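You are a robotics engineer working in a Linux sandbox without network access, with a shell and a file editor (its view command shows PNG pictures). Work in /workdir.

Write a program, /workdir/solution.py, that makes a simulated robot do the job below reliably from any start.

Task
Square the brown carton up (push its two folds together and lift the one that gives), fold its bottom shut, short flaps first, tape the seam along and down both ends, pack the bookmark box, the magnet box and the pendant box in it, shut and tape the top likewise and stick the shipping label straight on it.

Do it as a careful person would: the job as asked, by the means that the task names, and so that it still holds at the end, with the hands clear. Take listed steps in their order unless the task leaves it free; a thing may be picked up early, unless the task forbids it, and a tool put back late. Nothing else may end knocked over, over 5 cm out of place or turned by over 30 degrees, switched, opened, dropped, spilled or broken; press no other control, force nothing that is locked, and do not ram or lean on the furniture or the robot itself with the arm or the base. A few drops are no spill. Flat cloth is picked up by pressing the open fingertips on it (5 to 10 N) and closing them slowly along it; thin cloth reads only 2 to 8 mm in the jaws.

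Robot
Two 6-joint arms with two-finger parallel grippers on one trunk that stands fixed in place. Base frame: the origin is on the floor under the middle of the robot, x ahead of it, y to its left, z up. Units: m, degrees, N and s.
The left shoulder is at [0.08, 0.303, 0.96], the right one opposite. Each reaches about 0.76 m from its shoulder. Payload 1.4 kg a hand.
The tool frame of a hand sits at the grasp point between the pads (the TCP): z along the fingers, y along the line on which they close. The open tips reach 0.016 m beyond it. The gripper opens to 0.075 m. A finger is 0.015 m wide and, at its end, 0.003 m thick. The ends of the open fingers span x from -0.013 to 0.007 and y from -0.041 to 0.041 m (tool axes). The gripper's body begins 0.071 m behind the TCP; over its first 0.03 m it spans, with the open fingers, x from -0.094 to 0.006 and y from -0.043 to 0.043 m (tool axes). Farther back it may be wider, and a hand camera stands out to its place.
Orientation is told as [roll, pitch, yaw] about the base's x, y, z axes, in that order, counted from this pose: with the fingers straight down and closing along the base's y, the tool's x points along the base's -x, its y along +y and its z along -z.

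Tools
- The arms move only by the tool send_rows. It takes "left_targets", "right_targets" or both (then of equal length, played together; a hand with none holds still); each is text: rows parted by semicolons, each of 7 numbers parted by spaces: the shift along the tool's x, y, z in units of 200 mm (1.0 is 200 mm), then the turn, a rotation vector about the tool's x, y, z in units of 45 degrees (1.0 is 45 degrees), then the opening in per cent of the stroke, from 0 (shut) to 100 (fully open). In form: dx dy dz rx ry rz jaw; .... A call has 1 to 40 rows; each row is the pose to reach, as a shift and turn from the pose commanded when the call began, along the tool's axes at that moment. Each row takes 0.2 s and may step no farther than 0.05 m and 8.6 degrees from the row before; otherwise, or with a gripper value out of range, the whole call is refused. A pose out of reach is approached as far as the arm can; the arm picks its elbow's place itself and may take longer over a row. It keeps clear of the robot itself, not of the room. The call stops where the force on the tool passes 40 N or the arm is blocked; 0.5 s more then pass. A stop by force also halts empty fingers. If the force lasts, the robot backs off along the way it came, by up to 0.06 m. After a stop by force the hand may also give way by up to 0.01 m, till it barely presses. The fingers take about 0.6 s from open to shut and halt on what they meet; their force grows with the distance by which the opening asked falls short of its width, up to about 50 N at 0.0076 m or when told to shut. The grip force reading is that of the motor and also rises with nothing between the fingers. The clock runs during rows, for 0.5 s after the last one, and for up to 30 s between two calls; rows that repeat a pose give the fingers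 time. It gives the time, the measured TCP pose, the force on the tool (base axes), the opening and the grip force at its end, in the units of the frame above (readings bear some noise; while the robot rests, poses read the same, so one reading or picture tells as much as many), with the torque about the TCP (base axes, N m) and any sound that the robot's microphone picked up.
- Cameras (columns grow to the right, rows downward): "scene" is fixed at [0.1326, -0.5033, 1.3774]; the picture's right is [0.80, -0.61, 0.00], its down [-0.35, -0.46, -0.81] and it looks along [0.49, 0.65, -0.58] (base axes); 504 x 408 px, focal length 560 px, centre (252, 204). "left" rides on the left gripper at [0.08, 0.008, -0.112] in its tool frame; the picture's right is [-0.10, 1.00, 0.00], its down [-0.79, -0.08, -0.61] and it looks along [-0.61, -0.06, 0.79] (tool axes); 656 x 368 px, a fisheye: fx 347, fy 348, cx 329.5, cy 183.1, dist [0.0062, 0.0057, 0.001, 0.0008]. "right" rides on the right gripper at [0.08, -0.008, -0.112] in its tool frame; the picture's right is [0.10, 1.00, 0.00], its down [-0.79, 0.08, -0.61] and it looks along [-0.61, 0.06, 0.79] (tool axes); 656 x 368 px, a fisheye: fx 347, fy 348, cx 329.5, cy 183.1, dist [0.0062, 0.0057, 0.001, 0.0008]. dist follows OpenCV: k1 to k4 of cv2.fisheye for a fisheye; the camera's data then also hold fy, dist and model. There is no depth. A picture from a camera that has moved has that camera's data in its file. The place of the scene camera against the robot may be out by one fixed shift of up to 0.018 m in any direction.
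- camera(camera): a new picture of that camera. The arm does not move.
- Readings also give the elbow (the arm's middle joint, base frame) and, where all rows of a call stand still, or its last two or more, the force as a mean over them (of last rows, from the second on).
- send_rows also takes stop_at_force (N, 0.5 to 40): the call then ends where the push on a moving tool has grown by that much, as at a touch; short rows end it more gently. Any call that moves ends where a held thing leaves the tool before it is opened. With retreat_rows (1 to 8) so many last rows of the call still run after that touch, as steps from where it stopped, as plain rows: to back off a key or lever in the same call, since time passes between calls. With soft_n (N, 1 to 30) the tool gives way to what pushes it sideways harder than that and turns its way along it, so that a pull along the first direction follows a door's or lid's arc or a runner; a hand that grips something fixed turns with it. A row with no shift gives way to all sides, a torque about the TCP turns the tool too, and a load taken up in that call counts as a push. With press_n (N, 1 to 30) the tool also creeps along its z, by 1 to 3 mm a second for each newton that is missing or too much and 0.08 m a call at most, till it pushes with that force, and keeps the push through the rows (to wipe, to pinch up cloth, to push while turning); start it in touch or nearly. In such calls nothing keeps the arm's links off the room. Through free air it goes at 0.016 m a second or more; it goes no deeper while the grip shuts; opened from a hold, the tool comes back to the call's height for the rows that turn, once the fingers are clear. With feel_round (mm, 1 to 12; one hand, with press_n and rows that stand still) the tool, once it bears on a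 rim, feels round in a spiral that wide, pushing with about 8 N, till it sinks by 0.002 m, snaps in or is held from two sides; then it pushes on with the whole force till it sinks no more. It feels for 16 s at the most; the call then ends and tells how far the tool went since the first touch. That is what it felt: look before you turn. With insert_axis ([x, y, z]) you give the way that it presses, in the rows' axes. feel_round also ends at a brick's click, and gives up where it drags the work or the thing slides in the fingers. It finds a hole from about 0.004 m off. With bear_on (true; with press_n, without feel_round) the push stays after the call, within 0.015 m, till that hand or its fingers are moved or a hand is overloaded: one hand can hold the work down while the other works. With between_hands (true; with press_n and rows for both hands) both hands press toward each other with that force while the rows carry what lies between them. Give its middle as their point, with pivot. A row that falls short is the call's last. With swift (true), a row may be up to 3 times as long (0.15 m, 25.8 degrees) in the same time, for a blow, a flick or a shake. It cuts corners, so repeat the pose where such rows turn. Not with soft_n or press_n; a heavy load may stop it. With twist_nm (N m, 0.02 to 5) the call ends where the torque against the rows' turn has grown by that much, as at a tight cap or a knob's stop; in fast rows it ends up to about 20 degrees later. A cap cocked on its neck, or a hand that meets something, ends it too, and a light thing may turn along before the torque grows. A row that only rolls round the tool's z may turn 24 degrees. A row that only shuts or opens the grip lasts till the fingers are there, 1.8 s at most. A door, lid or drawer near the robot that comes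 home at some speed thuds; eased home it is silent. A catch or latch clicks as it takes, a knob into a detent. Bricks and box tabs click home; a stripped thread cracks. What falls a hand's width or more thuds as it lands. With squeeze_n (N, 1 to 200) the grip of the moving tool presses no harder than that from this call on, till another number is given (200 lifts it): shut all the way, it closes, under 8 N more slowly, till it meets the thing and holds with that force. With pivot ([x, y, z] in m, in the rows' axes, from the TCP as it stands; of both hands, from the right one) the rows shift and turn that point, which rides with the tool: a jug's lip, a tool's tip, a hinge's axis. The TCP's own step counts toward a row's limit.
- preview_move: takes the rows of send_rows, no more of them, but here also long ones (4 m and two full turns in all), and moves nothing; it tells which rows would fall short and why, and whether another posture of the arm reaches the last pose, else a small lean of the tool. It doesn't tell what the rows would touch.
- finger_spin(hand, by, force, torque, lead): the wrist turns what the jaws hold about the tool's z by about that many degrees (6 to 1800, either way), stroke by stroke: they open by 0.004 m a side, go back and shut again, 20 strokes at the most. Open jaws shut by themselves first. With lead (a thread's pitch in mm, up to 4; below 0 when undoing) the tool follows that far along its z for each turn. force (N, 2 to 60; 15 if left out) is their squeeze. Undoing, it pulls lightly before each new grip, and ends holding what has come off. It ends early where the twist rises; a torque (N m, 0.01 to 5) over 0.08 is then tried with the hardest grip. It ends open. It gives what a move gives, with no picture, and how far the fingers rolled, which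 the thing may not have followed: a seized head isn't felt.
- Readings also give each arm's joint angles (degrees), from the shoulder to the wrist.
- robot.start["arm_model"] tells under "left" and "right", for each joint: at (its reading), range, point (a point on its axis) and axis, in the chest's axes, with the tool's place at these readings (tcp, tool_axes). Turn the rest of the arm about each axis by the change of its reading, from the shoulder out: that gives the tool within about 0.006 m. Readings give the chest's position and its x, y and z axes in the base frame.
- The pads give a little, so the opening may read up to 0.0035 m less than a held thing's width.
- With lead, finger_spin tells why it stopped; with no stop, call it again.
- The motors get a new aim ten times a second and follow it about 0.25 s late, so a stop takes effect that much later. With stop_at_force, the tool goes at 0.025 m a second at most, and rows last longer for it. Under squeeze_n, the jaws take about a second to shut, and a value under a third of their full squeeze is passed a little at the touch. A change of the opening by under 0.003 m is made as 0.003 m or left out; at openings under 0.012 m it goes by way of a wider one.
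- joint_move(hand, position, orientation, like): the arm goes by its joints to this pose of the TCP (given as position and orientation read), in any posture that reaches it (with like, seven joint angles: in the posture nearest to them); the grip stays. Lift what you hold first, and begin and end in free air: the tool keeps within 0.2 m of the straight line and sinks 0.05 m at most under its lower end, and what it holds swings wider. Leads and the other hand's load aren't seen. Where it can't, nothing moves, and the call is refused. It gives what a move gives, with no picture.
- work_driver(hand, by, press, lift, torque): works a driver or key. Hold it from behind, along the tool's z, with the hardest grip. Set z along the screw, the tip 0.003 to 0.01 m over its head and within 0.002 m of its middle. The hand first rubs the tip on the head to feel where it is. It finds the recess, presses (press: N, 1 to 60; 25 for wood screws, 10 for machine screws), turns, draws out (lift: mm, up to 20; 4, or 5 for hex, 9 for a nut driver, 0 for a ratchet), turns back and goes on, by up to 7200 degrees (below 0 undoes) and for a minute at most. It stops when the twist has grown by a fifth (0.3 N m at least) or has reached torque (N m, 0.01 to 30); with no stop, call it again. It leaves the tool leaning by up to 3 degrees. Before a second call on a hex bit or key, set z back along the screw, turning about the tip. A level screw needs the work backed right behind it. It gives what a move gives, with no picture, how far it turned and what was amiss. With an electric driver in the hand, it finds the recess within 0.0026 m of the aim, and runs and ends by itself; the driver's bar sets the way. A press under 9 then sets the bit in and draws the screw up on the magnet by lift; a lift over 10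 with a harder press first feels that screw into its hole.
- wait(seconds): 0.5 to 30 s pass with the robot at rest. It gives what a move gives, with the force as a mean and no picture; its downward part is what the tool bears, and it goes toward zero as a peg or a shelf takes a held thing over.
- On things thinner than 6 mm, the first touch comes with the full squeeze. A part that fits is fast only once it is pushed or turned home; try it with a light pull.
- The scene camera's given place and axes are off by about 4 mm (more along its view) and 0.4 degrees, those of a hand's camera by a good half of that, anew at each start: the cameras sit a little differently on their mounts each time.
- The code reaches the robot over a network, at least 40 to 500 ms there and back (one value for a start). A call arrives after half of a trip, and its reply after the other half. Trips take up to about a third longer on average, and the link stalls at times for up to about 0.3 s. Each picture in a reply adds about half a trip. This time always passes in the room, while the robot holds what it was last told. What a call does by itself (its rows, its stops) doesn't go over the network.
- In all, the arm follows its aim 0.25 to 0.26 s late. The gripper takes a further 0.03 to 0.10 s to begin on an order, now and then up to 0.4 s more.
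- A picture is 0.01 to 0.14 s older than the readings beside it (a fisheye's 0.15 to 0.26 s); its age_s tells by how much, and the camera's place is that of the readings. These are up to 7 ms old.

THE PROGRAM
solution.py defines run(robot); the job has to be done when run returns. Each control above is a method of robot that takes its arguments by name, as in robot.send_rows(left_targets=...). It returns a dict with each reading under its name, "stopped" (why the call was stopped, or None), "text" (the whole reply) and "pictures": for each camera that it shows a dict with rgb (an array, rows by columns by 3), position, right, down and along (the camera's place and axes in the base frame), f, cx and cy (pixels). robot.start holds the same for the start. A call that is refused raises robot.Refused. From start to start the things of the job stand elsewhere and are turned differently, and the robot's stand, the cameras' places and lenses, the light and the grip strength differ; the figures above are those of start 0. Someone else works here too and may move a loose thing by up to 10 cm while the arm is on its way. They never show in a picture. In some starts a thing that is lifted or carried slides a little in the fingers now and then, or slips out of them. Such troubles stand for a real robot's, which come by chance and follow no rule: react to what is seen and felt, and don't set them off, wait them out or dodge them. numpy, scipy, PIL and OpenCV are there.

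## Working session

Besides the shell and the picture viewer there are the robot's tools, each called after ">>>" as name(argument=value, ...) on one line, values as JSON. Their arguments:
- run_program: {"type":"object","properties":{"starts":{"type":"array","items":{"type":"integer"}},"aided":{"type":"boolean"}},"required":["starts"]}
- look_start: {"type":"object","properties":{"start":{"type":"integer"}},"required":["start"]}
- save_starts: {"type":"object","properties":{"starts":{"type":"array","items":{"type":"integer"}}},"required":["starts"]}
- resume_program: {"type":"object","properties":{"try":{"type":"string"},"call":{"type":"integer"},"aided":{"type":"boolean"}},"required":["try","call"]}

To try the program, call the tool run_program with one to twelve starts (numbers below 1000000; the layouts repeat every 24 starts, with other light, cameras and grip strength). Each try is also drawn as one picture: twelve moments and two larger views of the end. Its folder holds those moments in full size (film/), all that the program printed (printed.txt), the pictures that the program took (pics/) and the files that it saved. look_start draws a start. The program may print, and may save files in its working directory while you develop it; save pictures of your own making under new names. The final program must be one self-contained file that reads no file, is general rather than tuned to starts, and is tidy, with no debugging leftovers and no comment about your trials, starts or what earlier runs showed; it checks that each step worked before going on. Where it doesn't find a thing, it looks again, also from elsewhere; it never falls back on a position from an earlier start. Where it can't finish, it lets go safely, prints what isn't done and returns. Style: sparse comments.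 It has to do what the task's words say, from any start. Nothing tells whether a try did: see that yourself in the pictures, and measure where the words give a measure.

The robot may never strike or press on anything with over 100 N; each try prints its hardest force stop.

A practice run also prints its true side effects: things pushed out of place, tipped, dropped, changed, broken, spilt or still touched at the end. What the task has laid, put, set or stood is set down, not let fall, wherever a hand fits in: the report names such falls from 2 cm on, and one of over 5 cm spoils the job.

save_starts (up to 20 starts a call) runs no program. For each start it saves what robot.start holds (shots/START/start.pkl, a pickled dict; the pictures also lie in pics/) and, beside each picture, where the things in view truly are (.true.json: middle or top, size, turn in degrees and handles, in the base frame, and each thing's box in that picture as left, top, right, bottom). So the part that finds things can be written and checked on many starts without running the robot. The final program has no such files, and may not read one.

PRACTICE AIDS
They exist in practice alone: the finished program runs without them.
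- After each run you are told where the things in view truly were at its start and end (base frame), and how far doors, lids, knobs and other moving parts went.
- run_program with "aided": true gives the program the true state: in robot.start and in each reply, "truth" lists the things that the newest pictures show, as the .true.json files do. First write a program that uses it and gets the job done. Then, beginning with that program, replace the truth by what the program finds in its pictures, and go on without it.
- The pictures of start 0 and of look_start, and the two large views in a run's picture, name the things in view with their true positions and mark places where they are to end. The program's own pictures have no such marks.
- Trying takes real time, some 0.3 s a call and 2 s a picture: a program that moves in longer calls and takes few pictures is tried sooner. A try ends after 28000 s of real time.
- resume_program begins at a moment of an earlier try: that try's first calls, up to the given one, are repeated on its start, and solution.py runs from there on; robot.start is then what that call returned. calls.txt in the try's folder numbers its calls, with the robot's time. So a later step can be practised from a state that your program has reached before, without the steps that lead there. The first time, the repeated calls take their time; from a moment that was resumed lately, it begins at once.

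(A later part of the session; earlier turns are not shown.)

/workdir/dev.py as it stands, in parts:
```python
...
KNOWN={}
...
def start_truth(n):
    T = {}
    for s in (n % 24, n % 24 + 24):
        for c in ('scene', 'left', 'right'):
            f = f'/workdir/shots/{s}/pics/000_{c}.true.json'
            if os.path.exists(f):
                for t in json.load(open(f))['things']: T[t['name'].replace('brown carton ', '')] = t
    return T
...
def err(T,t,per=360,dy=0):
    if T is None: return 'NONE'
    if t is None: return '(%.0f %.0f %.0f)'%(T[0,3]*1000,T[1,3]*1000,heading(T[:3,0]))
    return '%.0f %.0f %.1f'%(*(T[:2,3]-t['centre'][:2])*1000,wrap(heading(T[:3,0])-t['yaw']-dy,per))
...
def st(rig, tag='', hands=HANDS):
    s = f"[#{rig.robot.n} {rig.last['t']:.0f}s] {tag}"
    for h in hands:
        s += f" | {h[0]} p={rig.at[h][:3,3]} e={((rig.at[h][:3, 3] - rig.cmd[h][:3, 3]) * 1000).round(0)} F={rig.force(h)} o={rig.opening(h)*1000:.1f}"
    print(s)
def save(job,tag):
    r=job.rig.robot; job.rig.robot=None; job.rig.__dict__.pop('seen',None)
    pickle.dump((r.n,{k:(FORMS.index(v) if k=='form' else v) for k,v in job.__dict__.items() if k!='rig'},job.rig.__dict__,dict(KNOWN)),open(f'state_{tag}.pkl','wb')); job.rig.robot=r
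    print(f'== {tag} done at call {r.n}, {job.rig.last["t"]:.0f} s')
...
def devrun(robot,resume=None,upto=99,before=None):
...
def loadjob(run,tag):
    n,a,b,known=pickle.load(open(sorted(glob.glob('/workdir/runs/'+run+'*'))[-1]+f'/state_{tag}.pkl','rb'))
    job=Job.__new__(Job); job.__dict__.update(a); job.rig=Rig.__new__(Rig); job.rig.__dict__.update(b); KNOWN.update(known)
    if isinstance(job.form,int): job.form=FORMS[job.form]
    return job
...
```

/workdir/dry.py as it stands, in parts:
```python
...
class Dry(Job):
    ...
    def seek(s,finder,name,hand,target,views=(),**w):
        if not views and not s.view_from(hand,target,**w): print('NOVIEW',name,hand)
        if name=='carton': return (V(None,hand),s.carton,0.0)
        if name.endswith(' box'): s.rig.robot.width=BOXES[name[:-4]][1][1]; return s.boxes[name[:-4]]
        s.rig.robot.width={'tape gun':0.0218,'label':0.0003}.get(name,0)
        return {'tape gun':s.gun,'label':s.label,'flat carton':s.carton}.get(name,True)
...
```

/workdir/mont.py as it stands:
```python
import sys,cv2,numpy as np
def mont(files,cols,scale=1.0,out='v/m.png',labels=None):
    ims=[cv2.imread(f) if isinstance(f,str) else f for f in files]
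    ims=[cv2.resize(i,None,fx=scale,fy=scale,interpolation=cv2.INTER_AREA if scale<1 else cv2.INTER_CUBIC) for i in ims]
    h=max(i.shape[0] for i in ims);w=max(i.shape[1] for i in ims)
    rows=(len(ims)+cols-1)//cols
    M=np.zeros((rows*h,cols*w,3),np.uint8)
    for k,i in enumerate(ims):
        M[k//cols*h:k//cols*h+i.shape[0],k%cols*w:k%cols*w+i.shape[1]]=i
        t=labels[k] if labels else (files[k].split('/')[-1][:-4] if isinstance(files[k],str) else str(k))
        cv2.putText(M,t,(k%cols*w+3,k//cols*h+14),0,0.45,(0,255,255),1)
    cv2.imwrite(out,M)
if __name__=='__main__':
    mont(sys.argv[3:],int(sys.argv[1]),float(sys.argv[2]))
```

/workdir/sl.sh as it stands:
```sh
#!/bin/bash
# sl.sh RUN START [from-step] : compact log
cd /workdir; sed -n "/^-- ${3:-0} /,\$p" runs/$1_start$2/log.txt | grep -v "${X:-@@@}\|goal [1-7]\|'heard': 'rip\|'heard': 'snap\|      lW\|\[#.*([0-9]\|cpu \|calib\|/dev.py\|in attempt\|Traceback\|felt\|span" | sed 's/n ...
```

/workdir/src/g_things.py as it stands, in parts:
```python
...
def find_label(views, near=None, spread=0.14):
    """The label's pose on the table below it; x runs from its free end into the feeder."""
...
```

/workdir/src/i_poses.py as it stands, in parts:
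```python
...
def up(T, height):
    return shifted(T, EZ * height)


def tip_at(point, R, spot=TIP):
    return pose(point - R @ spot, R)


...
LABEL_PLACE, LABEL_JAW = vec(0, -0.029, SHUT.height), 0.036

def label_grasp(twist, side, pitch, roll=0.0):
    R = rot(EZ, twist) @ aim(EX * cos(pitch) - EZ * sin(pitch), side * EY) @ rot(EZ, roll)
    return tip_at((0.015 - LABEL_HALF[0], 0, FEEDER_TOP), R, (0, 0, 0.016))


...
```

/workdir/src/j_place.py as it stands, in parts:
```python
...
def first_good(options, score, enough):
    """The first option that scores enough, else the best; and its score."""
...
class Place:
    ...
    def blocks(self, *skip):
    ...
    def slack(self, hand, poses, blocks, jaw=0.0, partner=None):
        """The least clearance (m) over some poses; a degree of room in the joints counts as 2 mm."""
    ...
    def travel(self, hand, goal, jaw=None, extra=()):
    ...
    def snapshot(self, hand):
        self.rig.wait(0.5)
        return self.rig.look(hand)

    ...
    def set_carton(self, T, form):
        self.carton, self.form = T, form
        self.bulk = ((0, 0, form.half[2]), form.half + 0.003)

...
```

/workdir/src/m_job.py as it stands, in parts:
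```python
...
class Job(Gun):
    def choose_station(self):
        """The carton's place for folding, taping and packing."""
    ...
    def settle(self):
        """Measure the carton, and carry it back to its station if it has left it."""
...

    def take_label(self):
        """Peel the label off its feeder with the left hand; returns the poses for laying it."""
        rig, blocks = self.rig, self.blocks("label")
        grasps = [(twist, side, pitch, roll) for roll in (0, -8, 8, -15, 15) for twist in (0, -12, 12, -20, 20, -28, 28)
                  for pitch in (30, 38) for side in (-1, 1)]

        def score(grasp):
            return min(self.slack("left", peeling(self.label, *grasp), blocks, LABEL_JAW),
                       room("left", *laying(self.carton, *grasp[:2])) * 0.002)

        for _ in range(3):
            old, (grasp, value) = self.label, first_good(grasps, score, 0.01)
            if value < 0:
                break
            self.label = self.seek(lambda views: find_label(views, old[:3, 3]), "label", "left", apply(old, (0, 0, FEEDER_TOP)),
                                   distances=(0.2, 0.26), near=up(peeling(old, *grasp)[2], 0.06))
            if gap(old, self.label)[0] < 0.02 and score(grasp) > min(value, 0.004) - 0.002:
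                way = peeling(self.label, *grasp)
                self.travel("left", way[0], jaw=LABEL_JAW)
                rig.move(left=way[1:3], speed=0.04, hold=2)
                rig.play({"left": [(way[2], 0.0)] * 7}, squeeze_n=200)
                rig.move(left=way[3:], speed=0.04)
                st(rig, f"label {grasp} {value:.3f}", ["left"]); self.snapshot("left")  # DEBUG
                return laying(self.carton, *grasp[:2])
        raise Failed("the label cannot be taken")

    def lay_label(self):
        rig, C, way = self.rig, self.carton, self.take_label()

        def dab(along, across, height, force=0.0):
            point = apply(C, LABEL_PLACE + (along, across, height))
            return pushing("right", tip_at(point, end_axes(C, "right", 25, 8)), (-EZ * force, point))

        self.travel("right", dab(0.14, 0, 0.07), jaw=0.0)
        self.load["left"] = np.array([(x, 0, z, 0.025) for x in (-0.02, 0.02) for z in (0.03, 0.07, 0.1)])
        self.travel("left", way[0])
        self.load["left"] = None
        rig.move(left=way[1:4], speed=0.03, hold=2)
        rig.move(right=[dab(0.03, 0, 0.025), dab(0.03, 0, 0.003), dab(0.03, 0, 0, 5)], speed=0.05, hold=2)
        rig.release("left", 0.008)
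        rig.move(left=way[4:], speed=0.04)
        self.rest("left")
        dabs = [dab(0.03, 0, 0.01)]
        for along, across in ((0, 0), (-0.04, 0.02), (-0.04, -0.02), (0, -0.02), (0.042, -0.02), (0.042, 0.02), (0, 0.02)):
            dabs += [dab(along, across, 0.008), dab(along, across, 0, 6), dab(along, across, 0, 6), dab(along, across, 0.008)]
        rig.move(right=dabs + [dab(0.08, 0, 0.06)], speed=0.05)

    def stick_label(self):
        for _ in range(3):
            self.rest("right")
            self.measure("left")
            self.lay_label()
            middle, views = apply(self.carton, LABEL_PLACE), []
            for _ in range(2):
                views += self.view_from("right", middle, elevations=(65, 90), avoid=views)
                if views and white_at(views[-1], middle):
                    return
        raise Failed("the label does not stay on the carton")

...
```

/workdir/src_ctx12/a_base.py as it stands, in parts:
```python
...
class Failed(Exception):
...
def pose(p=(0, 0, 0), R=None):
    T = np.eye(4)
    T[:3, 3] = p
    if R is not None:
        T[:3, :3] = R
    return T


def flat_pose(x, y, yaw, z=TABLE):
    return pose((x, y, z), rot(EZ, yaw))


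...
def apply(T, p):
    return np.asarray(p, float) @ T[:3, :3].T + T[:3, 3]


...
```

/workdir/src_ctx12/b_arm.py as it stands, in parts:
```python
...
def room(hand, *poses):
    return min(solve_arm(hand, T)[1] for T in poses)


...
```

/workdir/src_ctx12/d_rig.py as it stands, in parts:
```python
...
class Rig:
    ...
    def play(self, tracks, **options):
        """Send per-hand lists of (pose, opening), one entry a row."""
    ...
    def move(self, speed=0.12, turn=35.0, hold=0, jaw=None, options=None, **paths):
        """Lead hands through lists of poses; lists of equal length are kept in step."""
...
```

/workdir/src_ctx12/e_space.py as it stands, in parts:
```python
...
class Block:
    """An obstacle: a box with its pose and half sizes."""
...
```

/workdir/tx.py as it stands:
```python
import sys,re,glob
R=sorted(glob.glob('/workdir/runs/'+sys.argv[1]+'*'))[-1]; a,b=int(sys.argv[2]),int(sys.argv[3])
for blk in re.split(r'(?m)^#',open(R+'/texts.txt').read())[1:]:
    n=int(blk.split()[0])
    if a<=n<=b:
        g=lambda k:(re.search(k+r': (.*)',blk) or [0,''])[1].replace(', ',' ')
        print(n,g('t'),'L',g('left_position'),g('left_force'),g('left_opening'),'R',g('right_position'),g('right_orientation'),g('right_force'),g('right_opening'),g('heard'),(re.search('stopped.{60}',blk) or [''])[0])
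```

```bash
cd /workdir; for s in 27 32 26; do echo "== $s"; W=200 T=12 X="fit " ./sl.sh 068 $s 13; done; for s in 29 39 45 44 43; do echo "== $s"; W=170 T=7 X="fit " ./sl.sh 068 $s 0; done
```

```text
== 27
-- 13 sticking the label on 14:30:39
 File "/workdir/src/m_job.py", line 396, in stick_label
 File "/workdir/src/m_job.py", line 372, in lay_label
 File "/workdir/src/m_job.py", line 369, in take_label
dev.Failed: the label cannot be taken
[#527 1144s] END | l p=[ 0.315 -0.032 0.952] e=[ 2. 1. -2.] F=[ 1.9 -1.1 0.2] o=0.0 | r p=[ 0.367 -0.279 1.037] e=[ 0. -0. 2.] F=[1.1 0.4 0. ] o=0.0
 carton true-in-frame [-5. 7. 52.] yaw -0.0 z-axis [-1. 0.03 0. ] kb=90 kt=90 fb=90 ft=90 lb=90 lt=90 lW=88 rb=90 rt=90 | gun -10 -2 1.2
== 32
== 26
-- 13 sticking the label on 14:29:13
 File "/workdir/src/m_job.py", line 402, in stick_label
dev.Failed: the label does not stay on the carton
[#636 1294s] END | l p=[0.369 0.277 1.033] e=[ 2. -2. -1.] F=[-0.4 0.1 -1.3] o=0.0 | r p=[ 0.403 -0.111 0.934] e=[-0. 0. 2.] F=[-2. -0.8 -1.1] o=0.0
 carton true-in-frame [-16. 7. 52.] yaw 1.5 z-axis [-1. -0.02 0. ] kb=90 kt=90 fb=90 ft=90 lb=90 lt=90 lW=88 rb=90 rt=90 | gun -24 -16 -0.1
== 29
 merits [(1.92), (0.78)]
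 carton true-in-frame [ 3. 12. 126.] yaw 9.3 z-axis [0.98 0.18 0. ] lW=76 gun 1 4 0.5
 File "/workdir/src/m_job.py", line 206, in stand_up
 File "/workdir/src/m_job.py", line 221, in settle
dev.Failed: the carton does not stay in its place
[#212 356s] END | l p=[0.422 0.026 0.906] e=[ 2. 1. -3.] F=[ 2.1 -1.1 -0.4] o=0.0 | r p=[ 0.425 -0.287 0.908] e=[-0. -1. -2.] F=[-1.3 0.7 -1. ] o=0.0
 carton true-in-frame [ 3. 9. 126.] yaw 2.3 z-axis [1. 0.06 0. ] lW=83 gun 1 4 0.5
== 39
 !#136 {'left hand out of reach, approached as far as the arm can': "row 1 (row 1: the arm would meet the robot's body; short by 0.021 m and 0.0 degrees)"}
 !#137 {'left hand out of reach, approached as far as the arm can': "row 1 (row 1: the arm would meet the robot's body; short by 0.021 m and 0.0 degrees)"}
 File "/workdir/src/m_job.py", line 176, in square
 File "/workdir/src/m_job.py", line 121, in raise_fold
 File "/workdir/src/m_job.py", line 110, in feel_table
[#137 252s] END | l p=[0.312 0.032 0.802] e=[0. 0. 0.] F=[-0.9 -0.2 0.8] o=0.0 | r p=[ 0.477 -0.354 0.789] e=[ 1. -2. 49.] F=[-1. -0.9 0.8] o=0.0
 flat -4 9 2.0 lW=2 gun 11 6 1.0
== 45
 File "/workdir/src/k_boxes.py", line 194, in fetch
 File "/workdir/src/k_boxes.py", line 65, in carry
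 File "/workdir/src/k_boxes.py", line 142, in set_down
 File "/workdir/src/j_place.py", line 101, in travel
dev.Failed: the left arm does not get through
[#353 651s] END | l p=[0.328 0.077 0.809] e=[-4. 2. -3.] F=[ 0.3 -1.9 -1.4] o=45.4 | r p=[ 0.366 -0.279 1.033] e=[-1. -0. -2.] F=[-0.2 -0.2 -0.7] o=0.0
 carton true-in-frame [-2. -2. 52.] yaw 0.1 z-axis [-1. -0.01 0. ] kb=90 fb=90 lb=90 lW=88 rb=90 gun -1 2 0.0
== 44
 goal 93 F [6.4 6.2] [84. 86.] kb=33 kt=9 fb=50 lb=87 lW=90 rb=88
 goal 93 F [8.2 7.6] [86. 89.] kb=32 kt=9 fb=51 lb=87 lW=90 rb=88
 File "/workdir/src/m_job.py", line 439, in <lambda>
 File "/workdir/src/m_job.py", line 311, in seal
dev.Failed: the tape does not stay on the seam
[#519 950s] END | l p=[0.424 0.018 1.087] e=[-1. -1. 0.] F=[-2.1 -0.2 -0.5] o=0.0 | r p=[ 0.353 -0.3 0.952] e=[ 2. 0. -1.] F=[ 0.6 -0.4 -0.6] o=0.0
 carton true-in-frame [ -6. 10. 126.] yaw 2.9 z-axis [1. 0.09 0. ] kb=25 fb=50 lb=89 lW=88 rb=88 gun -13 -7 -2.0
== 43
 tape left 0/0 
 merits [(2.6), (1.53), (1.65)]
 carton true-in-frame [ 7. -78. 52.] yaw 0.0 z-axis [-1. -0.02 0. ] kb=90 fb=90 lb=90 lW=88 rb=90 gun 15 14 1.0
 File "/workdir/src/m_job.py", line 328, in turn_over
dev.Failed: the carton does not turn over
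[#378 743s] END | l p=[ 0.239 -0.008 1.032] e=[-2. 3. -3.] F=[ 2.1 -0.5 0.5] o=0.0 | r p=[ 0.279 -0.223 0.978] e=[ 2. -1. -2.] F=[ 1.4 -0.9 1.3] o=0.0
 carton true-in-frame [ 12. -14. 52.] yaw -1.1 z-axis [-1. -0.02 0. ] kb=90 fb=90 lb=90 lW=88 rb=90 gun 15 14 1.0
```

```bash
cd /workdir && echo == 32; W=200 T=8 X="fit " ./sl.sh 068 32 0; echo == 26; sed -n '/^-- 13/,$p' runs/068_start26/log.txt | grep -v "fit " | cut -c1-200 | head -8; for s in 34 40 41 47; do sed -n '/^-- 13/,/^== 13/p' runs/068_start$s/log.txt | grep "label (\|stopped\|off" | cut -c1-160; done; ls runs/068_start26/pics | grep png | tail -14 | tr '\n' ' '; ls runs/068_start27/pics | grep png | tail -6 | tr '\n' ' '
```

```text
== 32
 tape right 4/15 [0.337 0.415 0.407 0.334]
 tape right 0/15 [0.345 0.344 0.348 0.349]
 tape right 0/15 [0.304 0.304 0.303 0.306]
 File "/workdir/src/m_job.py", line 444, in <lambda>
 File "/workdir/src/m_job.py", line 311, in seal
dev.Failed: the tape does not stay on the seam
[#667 1461s] END | l p=[ 0.325 -0.034 0.954] e=[ 1. 4. -0.] F=[-0.2 -1.1 1.3] o=0.0 | r p=[ 0.504 -0.341 0.892] e=[-1. -1. -1.] F=[ 2.5 -0.9 0.8] o=0.0
 carton true-in-frame [21. -4. 52.] yaw -2.8 z-axis [-1. 0.06 0. ] kb=90 kt=90 fb=90 ft=90 lb=90 lt=90 lW=88 rb=90 rt=90 | gun 16 26 3.0
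== 26
-- 13 sticking the label on 14:29:13
[#563 1116s] label (0, -1, 30, 0) 0.040 | l p=[0.523 0.113 0.946] e=[ 0. -0. -1.] F=[-0.4  0.4 -1.7] o=0.0
[#591 1183s] label (0, -1, 30, 0) 0.044 | l p=[0.523 0.112 0.945] e=[ 1. -0. -2.] F=[ 0.2  0.5 -1.9] o=0.0
[#619 1251s] label (0, -1, 30, 0) 0.044 | l p=[0.524 0.113 0.946] e=[ 1. -0. -1.] F=[-0.1 -0.4 -0.9] o=0.0
Traceback (most recent call last):
  File "/workdir/dev.py", line 94, in devrun
  File "/workdir/src/m_job.py", line 419, in attempt
  File "/workdir/src/m_job.py", line 402, in stick_label
[#670 1508s] label (12, -1, 30, 0) 0.022 | l p=[0.44  0.274 0.947] e=[-0.  1.  0.] F=[ 1.   0.3 -2.1] o=0.3
[#571 1119s] label (0, -1, 30, 0) 0.048 | l p=[0.532 0.175 0.946] e=[-0. -0. -1.] F=[ 0.2 -0.3 -1.3] o=0.0
[#549 1106s] label (0, -1, 30, 0) 0.039 | l p=[0.49  0.109 0.945] e=[-0. -0. -2.] F=[-0.3 -0.4 -1.2] o=0.0
[#530 1194s] label (0, -1, 30, 0) 0.046 | l p=[0.553 0.174 0.945] e=[-0. -0. -2.] F=[ 0.7 -0.9 -0.4] o=0.0
603_left.png 616_right.png 619_right.png 623_left.png 626_left.png 632_left.png 645_right.png 648_right.png 652_left.png 655_left.png 661_left.png 674_right.png 677_right.png 678_scene.png 549_scene.png 552_right.png 563_right.png 564_scene.png 568_left.png 569_scene.png 
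```

```bash
cd /workdir && cd runs && python3 ../mont.py 2 0.9 068_start26/pics/597_left.png 068_start26/pics/603_left.png $(ls 068_start40/pics/*_left.png | sort -t/ -k3 -n | tail -1) $(ls 068_start34/pics/*_left.png | sort -t/ -k3 -n | tail -1) 2>&1 | tail -1; ls 068_start26/pics | grep png | tail -16 | head -3; cd ..; python3 tx.py 068_start26 559 563 | cut -c1-90;  python3 tx.py 068_start40 567 571 | cut -c1-90; python3 - <<'E'
from dev import *
for s in (26,40,41,47,34):
    j=loadjob(f'068_start{s}','12'); t=KNOWN['shipping label']; 
    print(s,err(j.label,t,360,90),'gun',err(j.gun,KNOWN['red tape gun']), j.rig.offset['left'].round(1).tolist())
E
```

```text
594_left.png
597_left.png
603_left.png
560 1106.5 L [0.5442 0.125 0.8417] [-0.2 -0.4 1.3] 0.0359 R [0.3831 -0.2624 1.0378] [-0.1 
561 1108.9 L [0.5895 0.1146 0.8322] [-2.8 0.9 0.5] 0.0359 R [0.3831 -0.2624 1.0378] [-0.1 
562 1111.2 L [0.5895 0.1147 0.8321] [-1.5 1.2 0.8] 0.0 R [0.3831 -0.2624 1.0378] [-0.1 -23
563 1115.8 L [0.5291 0.1275 0.9492] [-0.4 0.4 -1.7] 0.0 R [0.3831 -0.2624 1.0378] [-0.1 -2
568 1109.7 L [0.5427 0.1569 0.8495] [-1.2 0.5 -0.6] 0.036 R [0.3673 -0.2883 1.0305] [-1.8 
569 1112.2 L [0.5894 0.1451 0.8395] [-1.4 0.6 0.6] 0.036 R [0.3673 -0.2883 1.0305] [-1.8 -
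570 1114.6 L [0.5931 0.1438 0.8474] [-3.1 1.9 3.5] 0.0 R [0.3669 -0.2883 1.0306] [-1.8 -19
571 1119.3 L [0.531 0.1586 0.9584] [0.2 -0.3 -1.3] 0.0 R [0.3668 -0.2883 1.0306] [-1.8 -19
26 -1 -25 -2.2 gun -24 -16 -0.1 [[-0.0, 0.5, -0.4, -0.4, -5.3, -2.3], [-0.0, 3.8, -0.2, 8.2, 2.1, 0.9]]
40 -8 17 0.7 gun 1 17 2.9 [[-0.6, -0.2, -0.1, 3.8, 3.9, 2.8], [-0.0, 2.2, -3.1, 9.2, 4.7, -1.9]]
41 -11 1 -0.0 gun 3 -0 -0.1 [[0.2, -1.5, 1.8, -1.1, 0.2, -0.7], [0.0, 2.5, 0.3, 4.2, 15.3, -2.0]]
47 -16 2 -0.1 gun -9 7 2.8 [[-0.1, -0.9, 1.5, 2.4, 0.3, -1.2], [0.0, 3.3, -1.0, 4.7, 3.5, -2.0]]
34 8 2 0.3 gun 8 8 1.7 [[0.1, -1.5, 1.6, -3.1, 1.0, -0.7], [-0.0, 2.7, -1.1, 1.8, 9.3, -0.6]]
```

View /workdir/v/m.png

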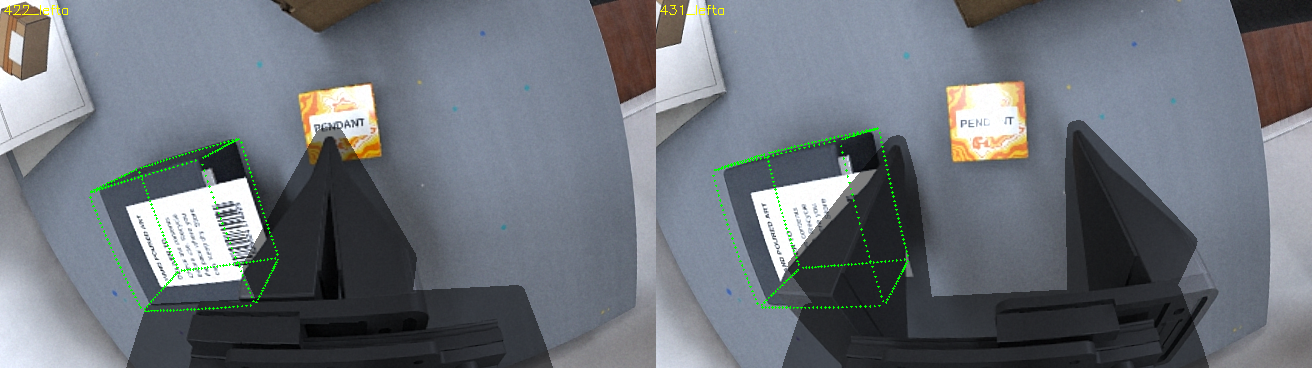

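```bash
cd /workdir && python3 mont.py 2 0.9 runs/068_start26/pics/597_left.png runs/068_start26/pics/603_left.png $(ls runs/068_start40/pics/*_left.png | sort -t/ -k4 -n | tail -2) 2>&1 | tail -1
```

```text
(no output)
```

View /workdir/v/m.png

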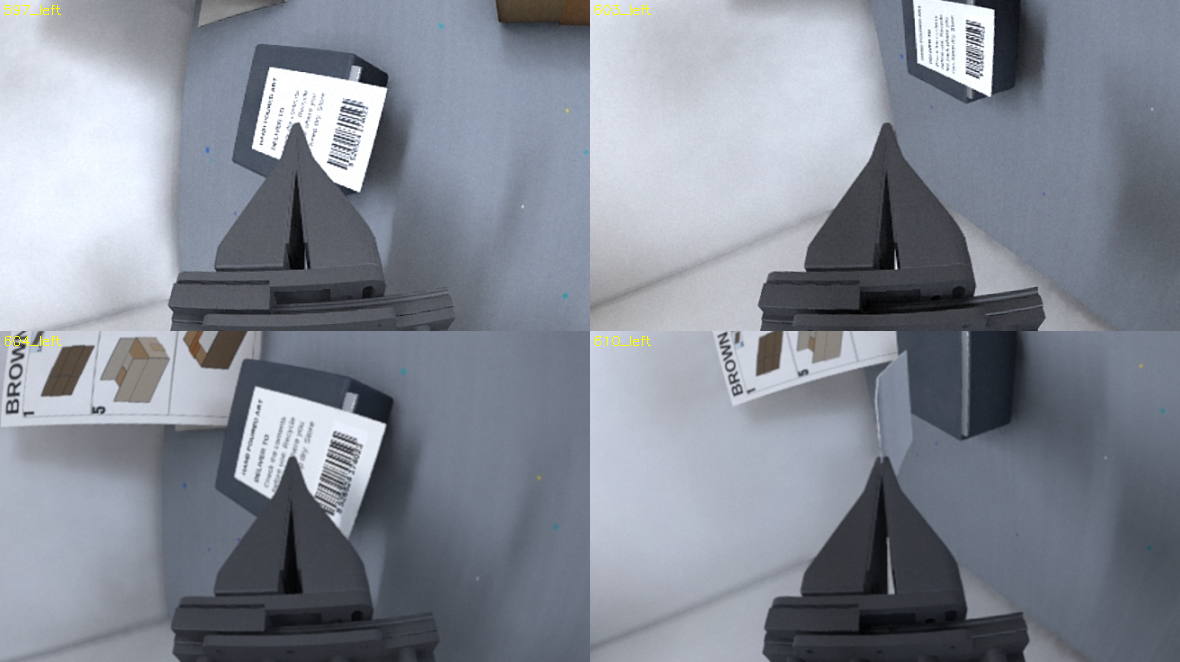

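```bash
cd /workdir && python3 - <<'E'
from ed import *
s=open('src/i_poses.py').read()
a=s.index('def label_grasp(')
s=s[:a]+'''def label_axes(twist, side, pitch):
    return rot(EZ, twist) @ aim(EX * cos(pitch) - EZ * sin(pitch), side * EY)


def peeling(label, *grasp):
    """A hand's poses: before the label's free end, on it, and on the way out and up."""
    keys = ((0.047, 0.012), (0.03, 0), (0, 0), (0.032, 0.005), (0.06, 0.052), (0.06, 0.124))
    return [label @ tip_at((0.015 - LABEL_HALF[0] - out, 0, FEEDER_TOP + height), label_axes(*grasp), (0, 0, 0.016)) for out, height in keys]


def label_frame(C, hand):
    """The label's place on the near flap, with x pointing away from the hand that lays it."""
    return C @ pose(LABEL_PLACE, rot(EZ, 180 * (hand == "right")))


def laying(C, hand, twist, side):
    """The hand's poses as it lays the label, and as it leaves."""
    keys = ((-0.045, 0.11), (-0.043, 0.067), (-0.05, 0.042), (-0.057, 0.015), (-0.09, 0.022), (-0.14, 0.07))
    return [label_frame(C, hand) @ pose((along, 0, height), label_axes(twist, side, 20)) for along, height in keys]
'''
open('src/i_poses.py','w').write(s)
E
cat > t60.py <<'E'
from dry import *
for n in (3,8,4,10,15,6,22):
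    j=Dry(n); j.choose_station() if n!=22 else setattr(j,'station',flat_pose(0.5,-0.15,-89)); j.set_carton(j.station,SHUT); j.boxes={}; j.gun=None; blocks=j.blocks('label')
    for h in HANDS:
      for side in (-1,1):
        row=[]
        for twist in (-28,-20,-12,0,12,20):
            v,p=max((j.slack(h, peeling(j.label, twist,side,p), blocks, LABEL_JAW),p) for p in (30,38))
            row.append('%4.0f/%-4.0f'%(v*1000,j.slack(h,laying(j.carton,h,twist,side),j.blocks('carton'))*1000))
        if n in (3,8,22) or h=='left' and side==-1: print(n,h[0],'%2d'%side,*row)
E
python3 t60.py
```

```text
3 l -1   -9/10    -32/36    -60/39   -107/42   -115/46    -82/50  
3 l  1  -22/-118  -22/-117  -22/-67   -26/-14   -71/15    -99/29  
3 r -1   21/-90     9/-104   -2/-109  -13/-86   -18/-33   -22/-43 
3 r  1  -22/37    -22/36    -22/33    -22/-15   -22/-50   -22/-70 
8 l -1   16/10      6/36    -12/39    -48/47    -96/49   -123/50  
8 l  1  -21/-118  -15/-117  -15/-67   -10/-14   -54/15    -92/29  
8 r -1   14/-90    27/-104   26/-109    8/-86    -4/-33   -10/-43 
8 r  1   -1/37    -15/36    -15/33    -10/-15    -7/-50    -8/-70 
4 l -1   50/10     48/36     35/39     14/47    -13/49    -37/50  
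10 l -1  -50/10    -39/36    -26/39     -0/47     24/49     33/50  
15 l -1   46/27     41/37     39/42     24/47     -5/49    -30/50  
6 l -1   42/-47    40/34     28/38      6/45    -22/47    -47/49  
22 l -1 -126/-91  -108/-44   -94/32    -81/39    -76/43    -79/45  
22 l  1  -80/-119  -76/-121  -77/-71   -87/-19  -105/12   -122/25  
22 r -1  -55/-84   -15/-112  -29/-111  -29/-75   -26/-57   -30/-81 
22 r  1 -121/37   -109/36    -78/10    -33/-71    -0/-91   -22/-99 
```

```bash
cd /workdir && python3 - <<'E'
from ed import *
s=open('src/i_poses.py').read()
a=s.index('def label_axes(')
s=s[:a]+'''def label_axes(twist, pitch, roll=0.0):
    return rot(EZ, twist) @ aim(EX * cos(pitch) - EZ * sin(pitch), -EY) @ rot(EZ, roll)


def peeling(label, twist, pitch, roll):
    """The left hand's poses: before the label's free end, on it, and on the way out and up."""
    keys = ((0.047, 0.012), (0.03, 0), (0, 0), (0.032, 0.005), (0.06, 0.052), (0.06, 0.124))
    return [label @ tip_at((0.015 - LABEL_HALF[0] - out, 0, FEEDER_TOP + height),
                           label_axes(twist, pitch, roll * (0.3 + out / 0.08)), (0, 0, 0.016)) for out, height in keys]


def laying(C, twist):
    """Its poses as it lays the label on the near flap, and as it leaves."""
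    keys = ((-0.045, 0.11), (-0.043, 0.067), (-0.05, 0.042), (-0.057, 0.015), (-0.09, 0.022), (-0.14, 0.07))
    return [C @ pose(LABEL_PLACE + (along, 0, height), label_axes(twist, 20)) for along, height in keys]
'''
open('src/i_poses.py','w').write(s)
s=open('src/m_job.py').read()
a=s.index('    def take_label(self):'); b=s.index('    def lay_label')
s=s[:a]+'''    def label_grasp(self, C):
        """How the left hand can peel the label off and lay it on a carton at C, and with how much room."""
        blocks = self.blocks("label", "carton") + [Block(up(C, SHUT.half[2]), SHUT.half + 0.003)]

        def score(grasp):
            return min(self.slack("left", peeling(self.label, *grasp), blocks, LABEL_JAW), room("left", *laying(C, grasp[0])) * 0.002)

        return first_good([(twist, pitch, roll) for twist in (0, -12, 12, -20, 20, -26, 26, -32, 32, -38) for roll in (0, -8, 8)
                           for pitch in (30, 38)], score, 0.01)

    def take_label(self):
        """Peel the label off its feeder; returns the poses for laying it."""
        rig = self.rig
        for _ in range(3):
            old = self.label
            self.label = self.seek(lambda views: find_label(views, old[:3, 3]), "label", "left", apply(old, (0, 0, FEEDER_TOP)),
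                                   distances=(0.2, 0.26), near=up(peeling(old, *self.label_grasp(self.carton)[0])[2], 0.06))
            grasp, value = self.label_grasp(self.carton)
            if gap(old, self.label)[0] < 0.02 and value > -0.004:
                way = peeling(self.label, *grasp)
                self.travel("left", way[0], jaw=LABEL_JAW)
                rig.move(left=way[1], speed=0.04, hold=2); st(rig, "k1", ["left"]); self.snapshot("left")  # DEBUG
                rig.move(left=way[1:3], speed=0.04, hold=2)
                st(rig, "k2", ["left"]); self.snapshot("left")  # DEBUG
                rig.play({"left": [(way[2], 0.0)] * 7}, squeeze_n=200)
                st(rig, "shut", ["left"]); self.snapshot("left")  # DEBUG
                rig.move(left=way[3:], speed=0.04)
                st(rig, f"label {grasp} {value:.3f}", ["left"]); self.snapshot("left")  # DEBUG
                return laying(self.carton, grasp[0])
        raise Failed("the label cannot be taken")

'''+s[b:]
s=s.replace('''    def stick_label(self):
        for _ in range(3):
''','''    def stick_label(self):
        for _ in range(3):
            places = [self.carton] + [self.station @ flat_pose(0, 0, turn, 0) for turn in (0, 10, -10, 18, -18)]
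            place = first_good(places, lambda C: self.label_grasp(C)[1], 0.01)[0]
            if place is not self.carton:
                self.station = place
                self.settle()
''')
open('src/m_job.py','w').write(s)
E
cat > t60.py <<'E'
from dry import *
for n in (3,8,4,10,15,6):
    j=Dry(n); j.choose_station(); j.set_carton(j.station,SHUT); j.boxes={}; j.gun=None
    print(n,[(lambda g:(g[0],round(g[1]*1000)))(j.label_grasp(j.station @ flat_pose(0, 0, turn, 0))) for turn in (0, 10, -10, 18)])
E
python3 t60.py; cat > solution.py <<'E'
import sys; sys.path.insert(0,'/workdir')
from dev import *
def run(robot):
    job=devrun(robot,None,0)
    job.boxes={k:T for k,T in job.boxes.items()}
    job.choose_station(); job.set_carton(job.station@flat_pose(0,0,12,0),SHUT)
    real=job.boxes; job.boxes={}
    print(err(job.label,KNOWN['shipping label'],360,90))
    try:
        job.take_label(); print(err(job.label,start_truth(int(os.getcwd().split('start')[-1]))['shipping label'],360,90)); save(job,'L')
    except Exception: print(traceback.format_exc()[-600:])
E
```

```text
3 [((-26, 30, 8), 3), ((-32, 38, 8), 11), ((-20, 30, 0), -39), ((-32, 38, 8), 11)]
8 [((-20, 38, 8), 15), ((-20, 38, 8), 15), ((-12, 30, 8), 5), ((-20, 38, 8), 15)]
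4 [((0, 30, 0), 14), ((0, 30, 0), 14), ((0, 30, 0), 14), ((0, 30, 0), 14)]
10 [((12, 30, 0), 23), ((12, 30, 0), 23), ((12, 30, 0), 23), ((12, 30, 0), 23)]
15 [((0, 30, 0), 24), ((0, 30, 0), 24), ((0, 30, 0), 24), ((0, 30, 0), 24)]
6 [((0, 30, 8), 18), ((0, 30, 8), 18), ((0, 30, 8), 18), ((0, 30, 8), 18)]
```

>>> run_program(starts=[26,27,40,35], aided=true)

```text
start 26: the program ran to its end; ended at 133 s after 80 calls; force stops 0; side effects: none; picture: runs/069_start26/film.png
truly, at the start (base frame, m): brown carton middle [0.387, -0.099, 0.742], turned -88.0 degrees; bookmark box middle [0.514, 0.237, 0.751], turned 109.0 degrees; brown carton inside top [0.343, -0.101, 0.818], turned -88.0 degrees; magnet box middle [0.372, 0.143, 0.755], turned 20.0 degrees; pendant box middle [0.52, 0.079, 0.757], turned 164.0 degrees; shipping label middle [0.649, 0.108, 0.815], turned -101.0 degrees; brown carton left bottom flap middle [0.301, -0.067, 0.748], turned to 0.0 degrees (shut 90.0, open 0.0); brown carton front bottom flap middle [0.299, -0.102, 0.742], turned to 0.0 degrees (shut 90.0, open 0.0); brown carton left wall middle [0.386, -0.064, 0.748], turned to 2.0 degrees (shut 90.0, open 0.0); brown carton back bottom flap middle [0.305, -0.252, 0.751], turned to 0.0 degrees (shut 90.0, open 0.0); brown carton back wall middle [0.394, -0.249, 0.751], turned to 178.0 degrees (shut 90.0, open 0.0); brown carton left top flap middle [0.471, -0.06, 0.748], turned to 0.0 degrees (shut 90.0, open 0.0); brown carton front top flap middle [0.476, -0.095, 0.742], turned to 0.0 degrees (shut 90.0, open 0.0); brown carton right bottom flap middle [0.31, -0.287, 0.744], turned to -0.0 degrees (shut 90.0, open 0.0); brown carton right wall middle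 [0.395, -0.284, 0.744], turned to 2.0 degrees (shut 90.0, open 0.0); brown carton back top flap middle [0.482, -0.245, 0.751], turned to 0.0 degrees (shut 90.0, open 0.0)
truly, at the end (base frame, m): bookmark box middle [0.514, 0.237, 0.751], turned 109.0 degrees; brown carton inside top [0.343, -0.101, 0.818], turned -88.0 degrees; magnet box middle [0.372, 0.143, 0.755], turned 20.0 degrees; pendant box middle [0.52, 0.079, 0.757], turned 164.0 degrees; shipping label middle [0.649, 0.108, 0.815], turned -101.0 degrees; label feeder middle [0.675, 0.103, 0.777], turned -101.0 degrees; brown carton back wall middle [0.394, -0.249, 0.751], turned to 178.0 degrees (shut 90.0, open 0.0); brown carton left top flap middle [0.471, -0.06, 0.748], turned to 0.0 degrees (shut 90.0, open 0.0); brown carton back bottom flap middle [0.305, -0.252, 0.751], turned to 0.0 degrees (shut 90.0, open 0.0); brown carton right wall middle [0.395, -0.284, 0.744], turned to 2.0 degrees (shut 90.0, open 0.0); brown carton right bottom flap middle [0.31, -0.287, 0.744], turned to -0.0 degrees (shut 90.0, open 0.0); brown carton back top flap middle [0.482, -0.245, 0.751], turned to 0.0 degrees (shut 90.0, open 0.0); brown carton right top flap middle [0.48, -0.28, 0.744], turned to -0.0 degrees (shut 90.0, open 0.0); brown carton front top flap middle [0.476, -0.095, 0.742], turned to 0.0 degrees (shut 90.0, open 0.0); brown carton left wall middle [0.386, -0.064, 0.748], turned to 2.0 degrees (shut 90.0, open 0.0); brown carton front bottom flap middle [0.299, -0.102, 0.742], turned to 0.0 degrees (shut 90.0, open 0.0)
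truly, parts that move: brown carton left bottom flap turns from 90 (shut) to 0 (open) degrees: 0 at the start, 0 to 0 on the way, 0 at the end; brown carton front bottom flap turns from 90 (shut) to 0 (open) degrees: 0 at the start, 0 to 0 on the way, 0 at the end; brown carton left wall turns from 90 (shut) to 0 (open) degrees: 2 at the start, 2 to 2 on the way, 2 at the end; brown carton back bottom flap turns from 90 (shut) to 0 (open) degrees: 0 at the start, 0 to 0 on the way, 0 at the end; brown carton back wall turns from 90 (shut) to 0 (open) degrees: 178 at the start, 178 to 178 on the way, 178 at the end; brown carton left top flap turns from 90 (shut) to 0 (open) degrees: 0 at the start, 0 to 0 on the way, 0 at the end; brown carton front top flap turns from 90 (shut) to 0 (open) degrees: 0 at the start, 0 to 0 on the way, 0 at the end; brown carton right bottom flap turns from 90 (shut) to 0 (open) degrees: -0 at the start, -0 to -0 on the way, -0 at the end

start 27: the program ran to its end; ended at 151 s after 80 calls; force stops 0; side effects: order label is still touched; picture: runs/069_start27/film.png
truly, at the start (base frame, m): brown carton middle [0.396, -0.034, 0.742], turned -89.0 degrees; bookmark box middle [0.454, 0.222, 0.751], turned 93.0 degrees; brown carton inside top [0.352, -0.035, 0.818], turned -89.0 degrees; magnet box middle [0.348, 0.168, 0.755], turned 49.0 degrees; pendant box middle [0.577, -0.185, 0.757], turned 68.0 degrees; shipping label middle [0.563, 0.077, 0.815], turned -55.0 degrees; brown carton back bottom flap middle [0.311, -0.186, 0.751], turned to 0.0 degrees (shut 90.0, open 0.0); brown carton right bottom flap middle [0.316, -0.221, 0.744], turned to -0.0 degrees (shut 90.0, open 0.0); brown carton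 back wall middle [0.4, -0.184, 0.751], turned to 178.0 degrees (shut 90.0, open 0.0); brown carton front bottom flap middle [0.308, -0.036, 0.742], turned to 0.0 degrees (shut 90.0, open 0.0); brown carton left bottom flap middle [0.311, -0.001, 0.748], turned to 0.0 degrees (shut 90.0, open 0.0); brown carton right wall middle [0.401, -0.219, 0.744], turned to 2.0 degrees (shut 90.0, open 0.0); brown carton left wall middle [0.396, 0.001, 0.748], turned to 2.0 degrees (shut 90.0, open 0.0); brown carton back top flap middle [0.489, -0.182, 0.751], turned to 0.0 degrees (shut 90.0, open 0.0); brown carton right top flap middle [0.486, -0.217, 0.744], turned to -0.0 degrees (shut 90.0, open 0.0); brown carton left top flap middle [0.48, 0.003, 0.748], turned to 0.0 degrees (shut 90.0, open 0.0)
truly, at the end (base frame, m): bookmark box middle [0.454, 0.222, 0.751], turned 93.0 degrees; brown carton inside top [0.352, -0.035, 0.818], turned -89.0 degrees; magnet box middle [0.348, 0.168, 0.755], turned 49.0 degrees; pendant box middle [0.577, -0.185, 0.757], turned 68.0 degrees; shipping label middle [0.504, 0.041, 0.912], turned -60.0 degrees; brown carton left top flap middle [0.48, 0.003, 0.748], turned to 0.0 degrees (shut 90.0, open 0.0); brown carton left wall middle [0.396, 0.001, 0.748], turned to 2.0 degrees (shut 90.0, open 0.0); brown carton front top flap middle [0.485, -0.032, 0.742], turned to 0.0 degrees (shut 90.0, open 0.0); label feeder middle [0.584, 0.092, 0.777], turned -55.0 degrees; brown carton left bottom flap middle [0.311, -0.001, 0.748], turned to 0.0 degrees (shut 90.0, open 0.0); brown carton front bottom flap middle [0.308, -0.036, 0.742], turned to 0.0 degrees (shut 90.0, open 0.0); brown carton back top flap middle [0.489, -0.182, 0.751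], turned to 0.0 degrees (shut 90.0, open 0.0); brown carton back wall middle [0.4, -0.184, 0.751], turned to 178.0 degrees (shut 90.0, open 0.0); brown carton right wall middle [0.401, -0.219, 0.744], turned to 2.0 degrees (shut 90.0, open 0.0); brown carton right bottom flap middle [0.316, -0.221, 0.744], turned to -0.0 degrees (shut 90.0, open 0.0); brown carton back bottom flap middle [0.311, -0.186, 0.751], turned to 0.0 degrees (shut 90.0, open 0.0)
truly, parts that move: brown carton back bottom flap turns from 90 (shut) to 0 (open) degrees: 0 at the start, 0 to 0 on the way, 0 at the end; brown carton right bottom flap turns from 90 (shut) to 0 (open) degrees: -0 at the start, -0 to -0 on the way, -0 at the end; brown carton back wall turns from 90 (shut) to 0 (open) degrees: 178 at the start, 178 to 178 on the way, 178 at the end; brown carton front bottom flap turns from 90 (shut) to 0 (open) degrees: 0 at the start, 0 to 0 on the way, 0 at the end; brown carton left bottom flap turns from 90 (shut) to 0 (open) degrees: 0 at the start, 0 to 0 on the way, 0 at the end; brown carton right wall turns from 90 (shut) to 0 (open) degrees: 2 at the start, 2 to 2 on the way, 2 at the end; brown carton left wall turns from 90 (shut) to 0 (open) degrees: 2 at the start, 2 to 2 on the way, 2 at the end; brown carton back top flap turns from 90 (shut) to 0 (open) degrees: 0 at the start, 0 to 0 on the way, 0 at the end

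start 40: the program ran to its end; ended at 135 s after 80 calls; force stops 0; side effects: order label is still touched; picture: runs/069_start40/film.png
truly, at the start (base frame, m): bookmark box middle [0.525, 0.204, 0.751], turned 79.0 degrees; brown carton inside top [0.465, -0.039, 0.818], turned -111.0 degrees; magnet box middle [0.408, 0.182, 0.755], turned 73.0 degrees; pendant box middle [0.696, -0.126, 0.757], turned -119.0 degrees; shipping label middle [0.657, 0.132, 0.815], turned -103.0 degrees; brown carton back bottom flap middle [0.369, -0.162, 0.751], turned to 0.0 degrees (shut 90.0, open 0.0); brown carton right bottom flap middle [0.36, -0.196, 0.744], turned to -0.0 degrees (shut 90.0, open 0.0); brown carton back wall middle [0.451, -0.195, 0.751], turned to 178.0 degrees (shut 90.0, open 0.0); brown carton front bottom flap middle [0.423, -0.023, 0.742], turned to 0.0 degrees (shut 90.0, open 0.0); brown carton right wall middle [0.439, -0.227, 0.744], turned to 2.0 degrees (shut 90.0, open 0.0); brown carton left bottom flap middle [0.44, 0.009, 0.748], turned to 0.0 degrees (shut 90.0, open 0.0); brown carton left wall middle [0.519, -0.022, 0.748], turned to 2.0 degrees (shut 90.0, open 0.0); brown carton back top flap middle [0.534, -0.227, 0.751], turned to 0.0 degrees (shut 90.0, open 0.0); brown carton right top flap middle [0.518, -0.258, 0.744], turned to -0.0 degrees (shut 90.0, open 0.0); brown carton front top flap middle [0.589, -0.087, 0.742], turned to 0.0 degrees (shut 90.0, open 0.0); brown carton left top flap middle [0.598, -0.053, 0.748], turned to 0.0 degrees (shut 90.0, open 0.0)
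truly, at the end (base frame, m): brown carton middle [0.506, -0.055, 0.742], turned -111.0 degrees; bookmark box middle [0.525, 0.204, 0.751], turned 79.0 degrees; brown carton inside top [0.465, -0.039, 0.818], turned -111.0 degrees; magnet box middle [0.408, 0.182, 0.755], turned 73.0 degrees; pendant box middle [0.696, -0.126, 0.757], turned -119.0 degrees; shipping label middle [0.59, 0.147, 0.904], turned -103.0 degrees; label feeder middle [0.682, 0.126, 0.777], turned -103.0 degrees; brown carton left bottom flap middle [0.44, 0.009, 0.748], turned to 0.0 degrees (shut 90.0, open 0.0); brown carton left wall middle [0.519, -0.022, 0.748], turned to 2.0 degrees (shut 90.0, open 0.0); brown carton left top flap middle [0.598, -0.053, 0.748], turned to 0.0 degrees (shut 90.0, open 0.0); brown carton front bottom flap middle [0.423, -0.023, 0.742], turned to 0.0 degrees (shut 90.0, open 0.0); brown carton right bottom flap middle [0.36, -0.196, 0.744], turned to -0.0 degrees (shut 90.0, open 0.0); brown carton right wall middle [0.439, -0.227, 0.744], turned to 2.0 degrees (shut 90.0, open 0.0); brown carton back bottom flap middle [0.369, -0.162, 0.751], turned to 0.0 degrees (shut 90.0, open 0.0); brown carton back wall middle [0.451, -0.195, 0.751], turned to 178.0 degrees (shut 90.0, open 0.0); brown carton front top flap middle [0.589, -0.087, 0.742], turned to 0.0 degrees (shut 90.0, open 0.0)
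truly, parts that move: brown carton back bottom flap turns from 90 (shut) to 0 (open) degrees: 0 at the start, 0 to 0 on the way, 0 at the end; brown carton right bottom flap turns from 90 (shut) to 0 (open) degrees: -0 at the start, -0 to -0 on the way, -0 at the end; brown carton back wall turns from 90 (shut) to 0 (open) degrees: 178 at the start, 178 to 178 on the way, 178 at the end; brown carton front bottom flap turns from 90 (shut) to 0 (open) degrees: 0 at the start, 0 to 0 on the way, 0 at the end; brown carton right wall turns from 90 (shut) to 0 (open) degrees: 2 at the start, 2 to 2 on the way, 2 at the end; brown carton left bottom flap turns from 90 (shut) to 0 (open) degrees: 0 at the start, 0 to 0 on the way, 0 at the end; brown carton left wall turns from 90 (shut) to 0 (open) degrees: 2 at the start, 2 to 2 on the way, 2 at the end; brown carton back top flap turns from 90 (shut) to 0 (open) degrees: 0 at the start, 0 to 0 on the way, 0 at the end

start 35: the program ran to its end; ended at 152 s after 80 calls; force stops 0; side effects: order label is still touched; picture: runs/069_start35/film.png
truly, at the start (base frame, m): brown carton middle [0.435, -0.055, 0.742], turned -90.0 degrees; bookmark box middle [0.45, 0.175, 0.751], turned -93.0 degrees; brown carton inside top [0.39, -0.055, 0.818], turned -90.0 degrees; magnet box middle [0.344, 0.24, 0.755], turned 9.0 degrees; pendant box middle [0.613, -0.103, 0.757], turned 92.0 degrees; shipping label middle [0.585, 0.16, 0.815], turned -90.0 degrees; red tape gun middle [0.483, -0.466, 0.769], turned 2.0 degrees; brown carton left bottom flap middle [0.35, -0.02, 0.748], turned to 0.0 degrees (shut 90.0, open 0.0); brown carton left wall middle [0.435, -0.02, 0.748], turned to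 2.0 degrees (shut 90.0, open 0.0); brown carton front bottom flap middle [0.346, -0.055, 0.742], turned to 0.0 degrees (shut 90.0, open 0.0); label feeder middle [0.611, 0.16, 0.777], turned -90.0 degrees; brown carton left top flap middle [0.52, -0.02, 0.748], turned to 0.0 degrees (shut 90.0, open 0.0); brown carton right bottom flap middle [0.35, -0.24, 0.744], turned to -0.0 degrees (shut 90.0, open 0.0); brown carton front top flap middle [0.524, -0.055, 0.742], turned to 0.0 degrees (shut 90.0, open 0.0); brown carton right wall middle [0.435, -0.24, 0.744], turned to 2.0 degrees (shut 90.0, open 0.0); brown carton back bottom flap middle [0.346, -0.205, 0.751], turned to 0.0 degrees (shut 90.0, open 0.0)
truly, at the end (base frame, m): brown carton middle [0.435, -0.055, 0.742], turned -90.0 degrees; bookmark box middle [0.45, 0.175, 0.751], turned -93.0 degrees; brown carton inside top [0.39, -0.055, 0.818], turned -90.0 degrees; magnet box middle [0.344, 0.24, 0.755], turned 9.0 degrees; pendant box middle [0.613, -0.103, 0.757], turned 92.0 degrees; shipping label middle [0.514, 0.16, 0.91], turned -89.0 degrees; label feeder middle [0.611, 0.16, 0.777], turned -90.0 degrees; brown carton left wall middle [0.435, -0.02, 0.748], turned to 2.0 degrees (shut 90.0, open 0.0); brown carton left top flap middle [0.52, -0.02, 0.748], turned to 0.0 degrees (shut 90.0, open 0.0); brown carton back bottom flap middle [0.346, -0.205, 0.751], turned to 0.0 degrees (shut 90.0, open 0.0); brown carton left bottom flap middle [0.35, -0.02, 0.748], turned to 0.0 degrees (shut 90.0, open 0.0); brown carton back wall middle [0.435, -0.205, 0.751], turned to 178.0 degrees (shut 90.0, open 0.0); brown carton front top flap middle [0.524, -0.055, 0.742], turned to 0.0 degrees (shut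 90.0, open 0.0); brown carton front bottom flap middle [0.346, -0.055, 0.742], turned to 0.0 degrees (shut 90.0, open 0.0); brown carton back top flap middle [0.524, -0.205, 0.751], turned to 0.0 degrees (shut 90.0, open 0.0); red tape gun middle [0.483, -0.466, 0.769], turned 2.0 degrees
truly, parts that move: brown carton left bottom flap turns from 90 (shut) to 0 (open) degrees: 0 at the start, 0 to 0 on the way, 0 at the end; brown carton left wall turns from 90 (shut) to 0 (open) degrees: 2 at the start, 2 to 2 on the way, 2 at the end; brown carton front bottom flap turns from 90 (shut) to 0 (open) degrees: 0 at the start, 0 to 0 on the way, 0 at the end; brown carton left top flap turns from 90 (shut) to 0 (open) degrees: 0 at the start, 0 to 0 on the way, 0 at the end; brown carton right bottom flap turns from 90 (shut) to 0 (open) degrees: -0 at the start, -0 to -0 on the way, -0 at the end; brown carton front top flap turns from 90 (shut) to 0 (open) degrees: 0 at the start, 0 to 0 on the way, 0 at the end; brown carton right wall turns from 90 (shut) to 0 (open) degrees: 2 at the start, 2 to 2 on the way, 2 at the end; brown carton back bottom flap turns from 90 (shut) to 0 (open) degrees: 0 at the start, 0 to 0 on the way, 0 at the end
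```

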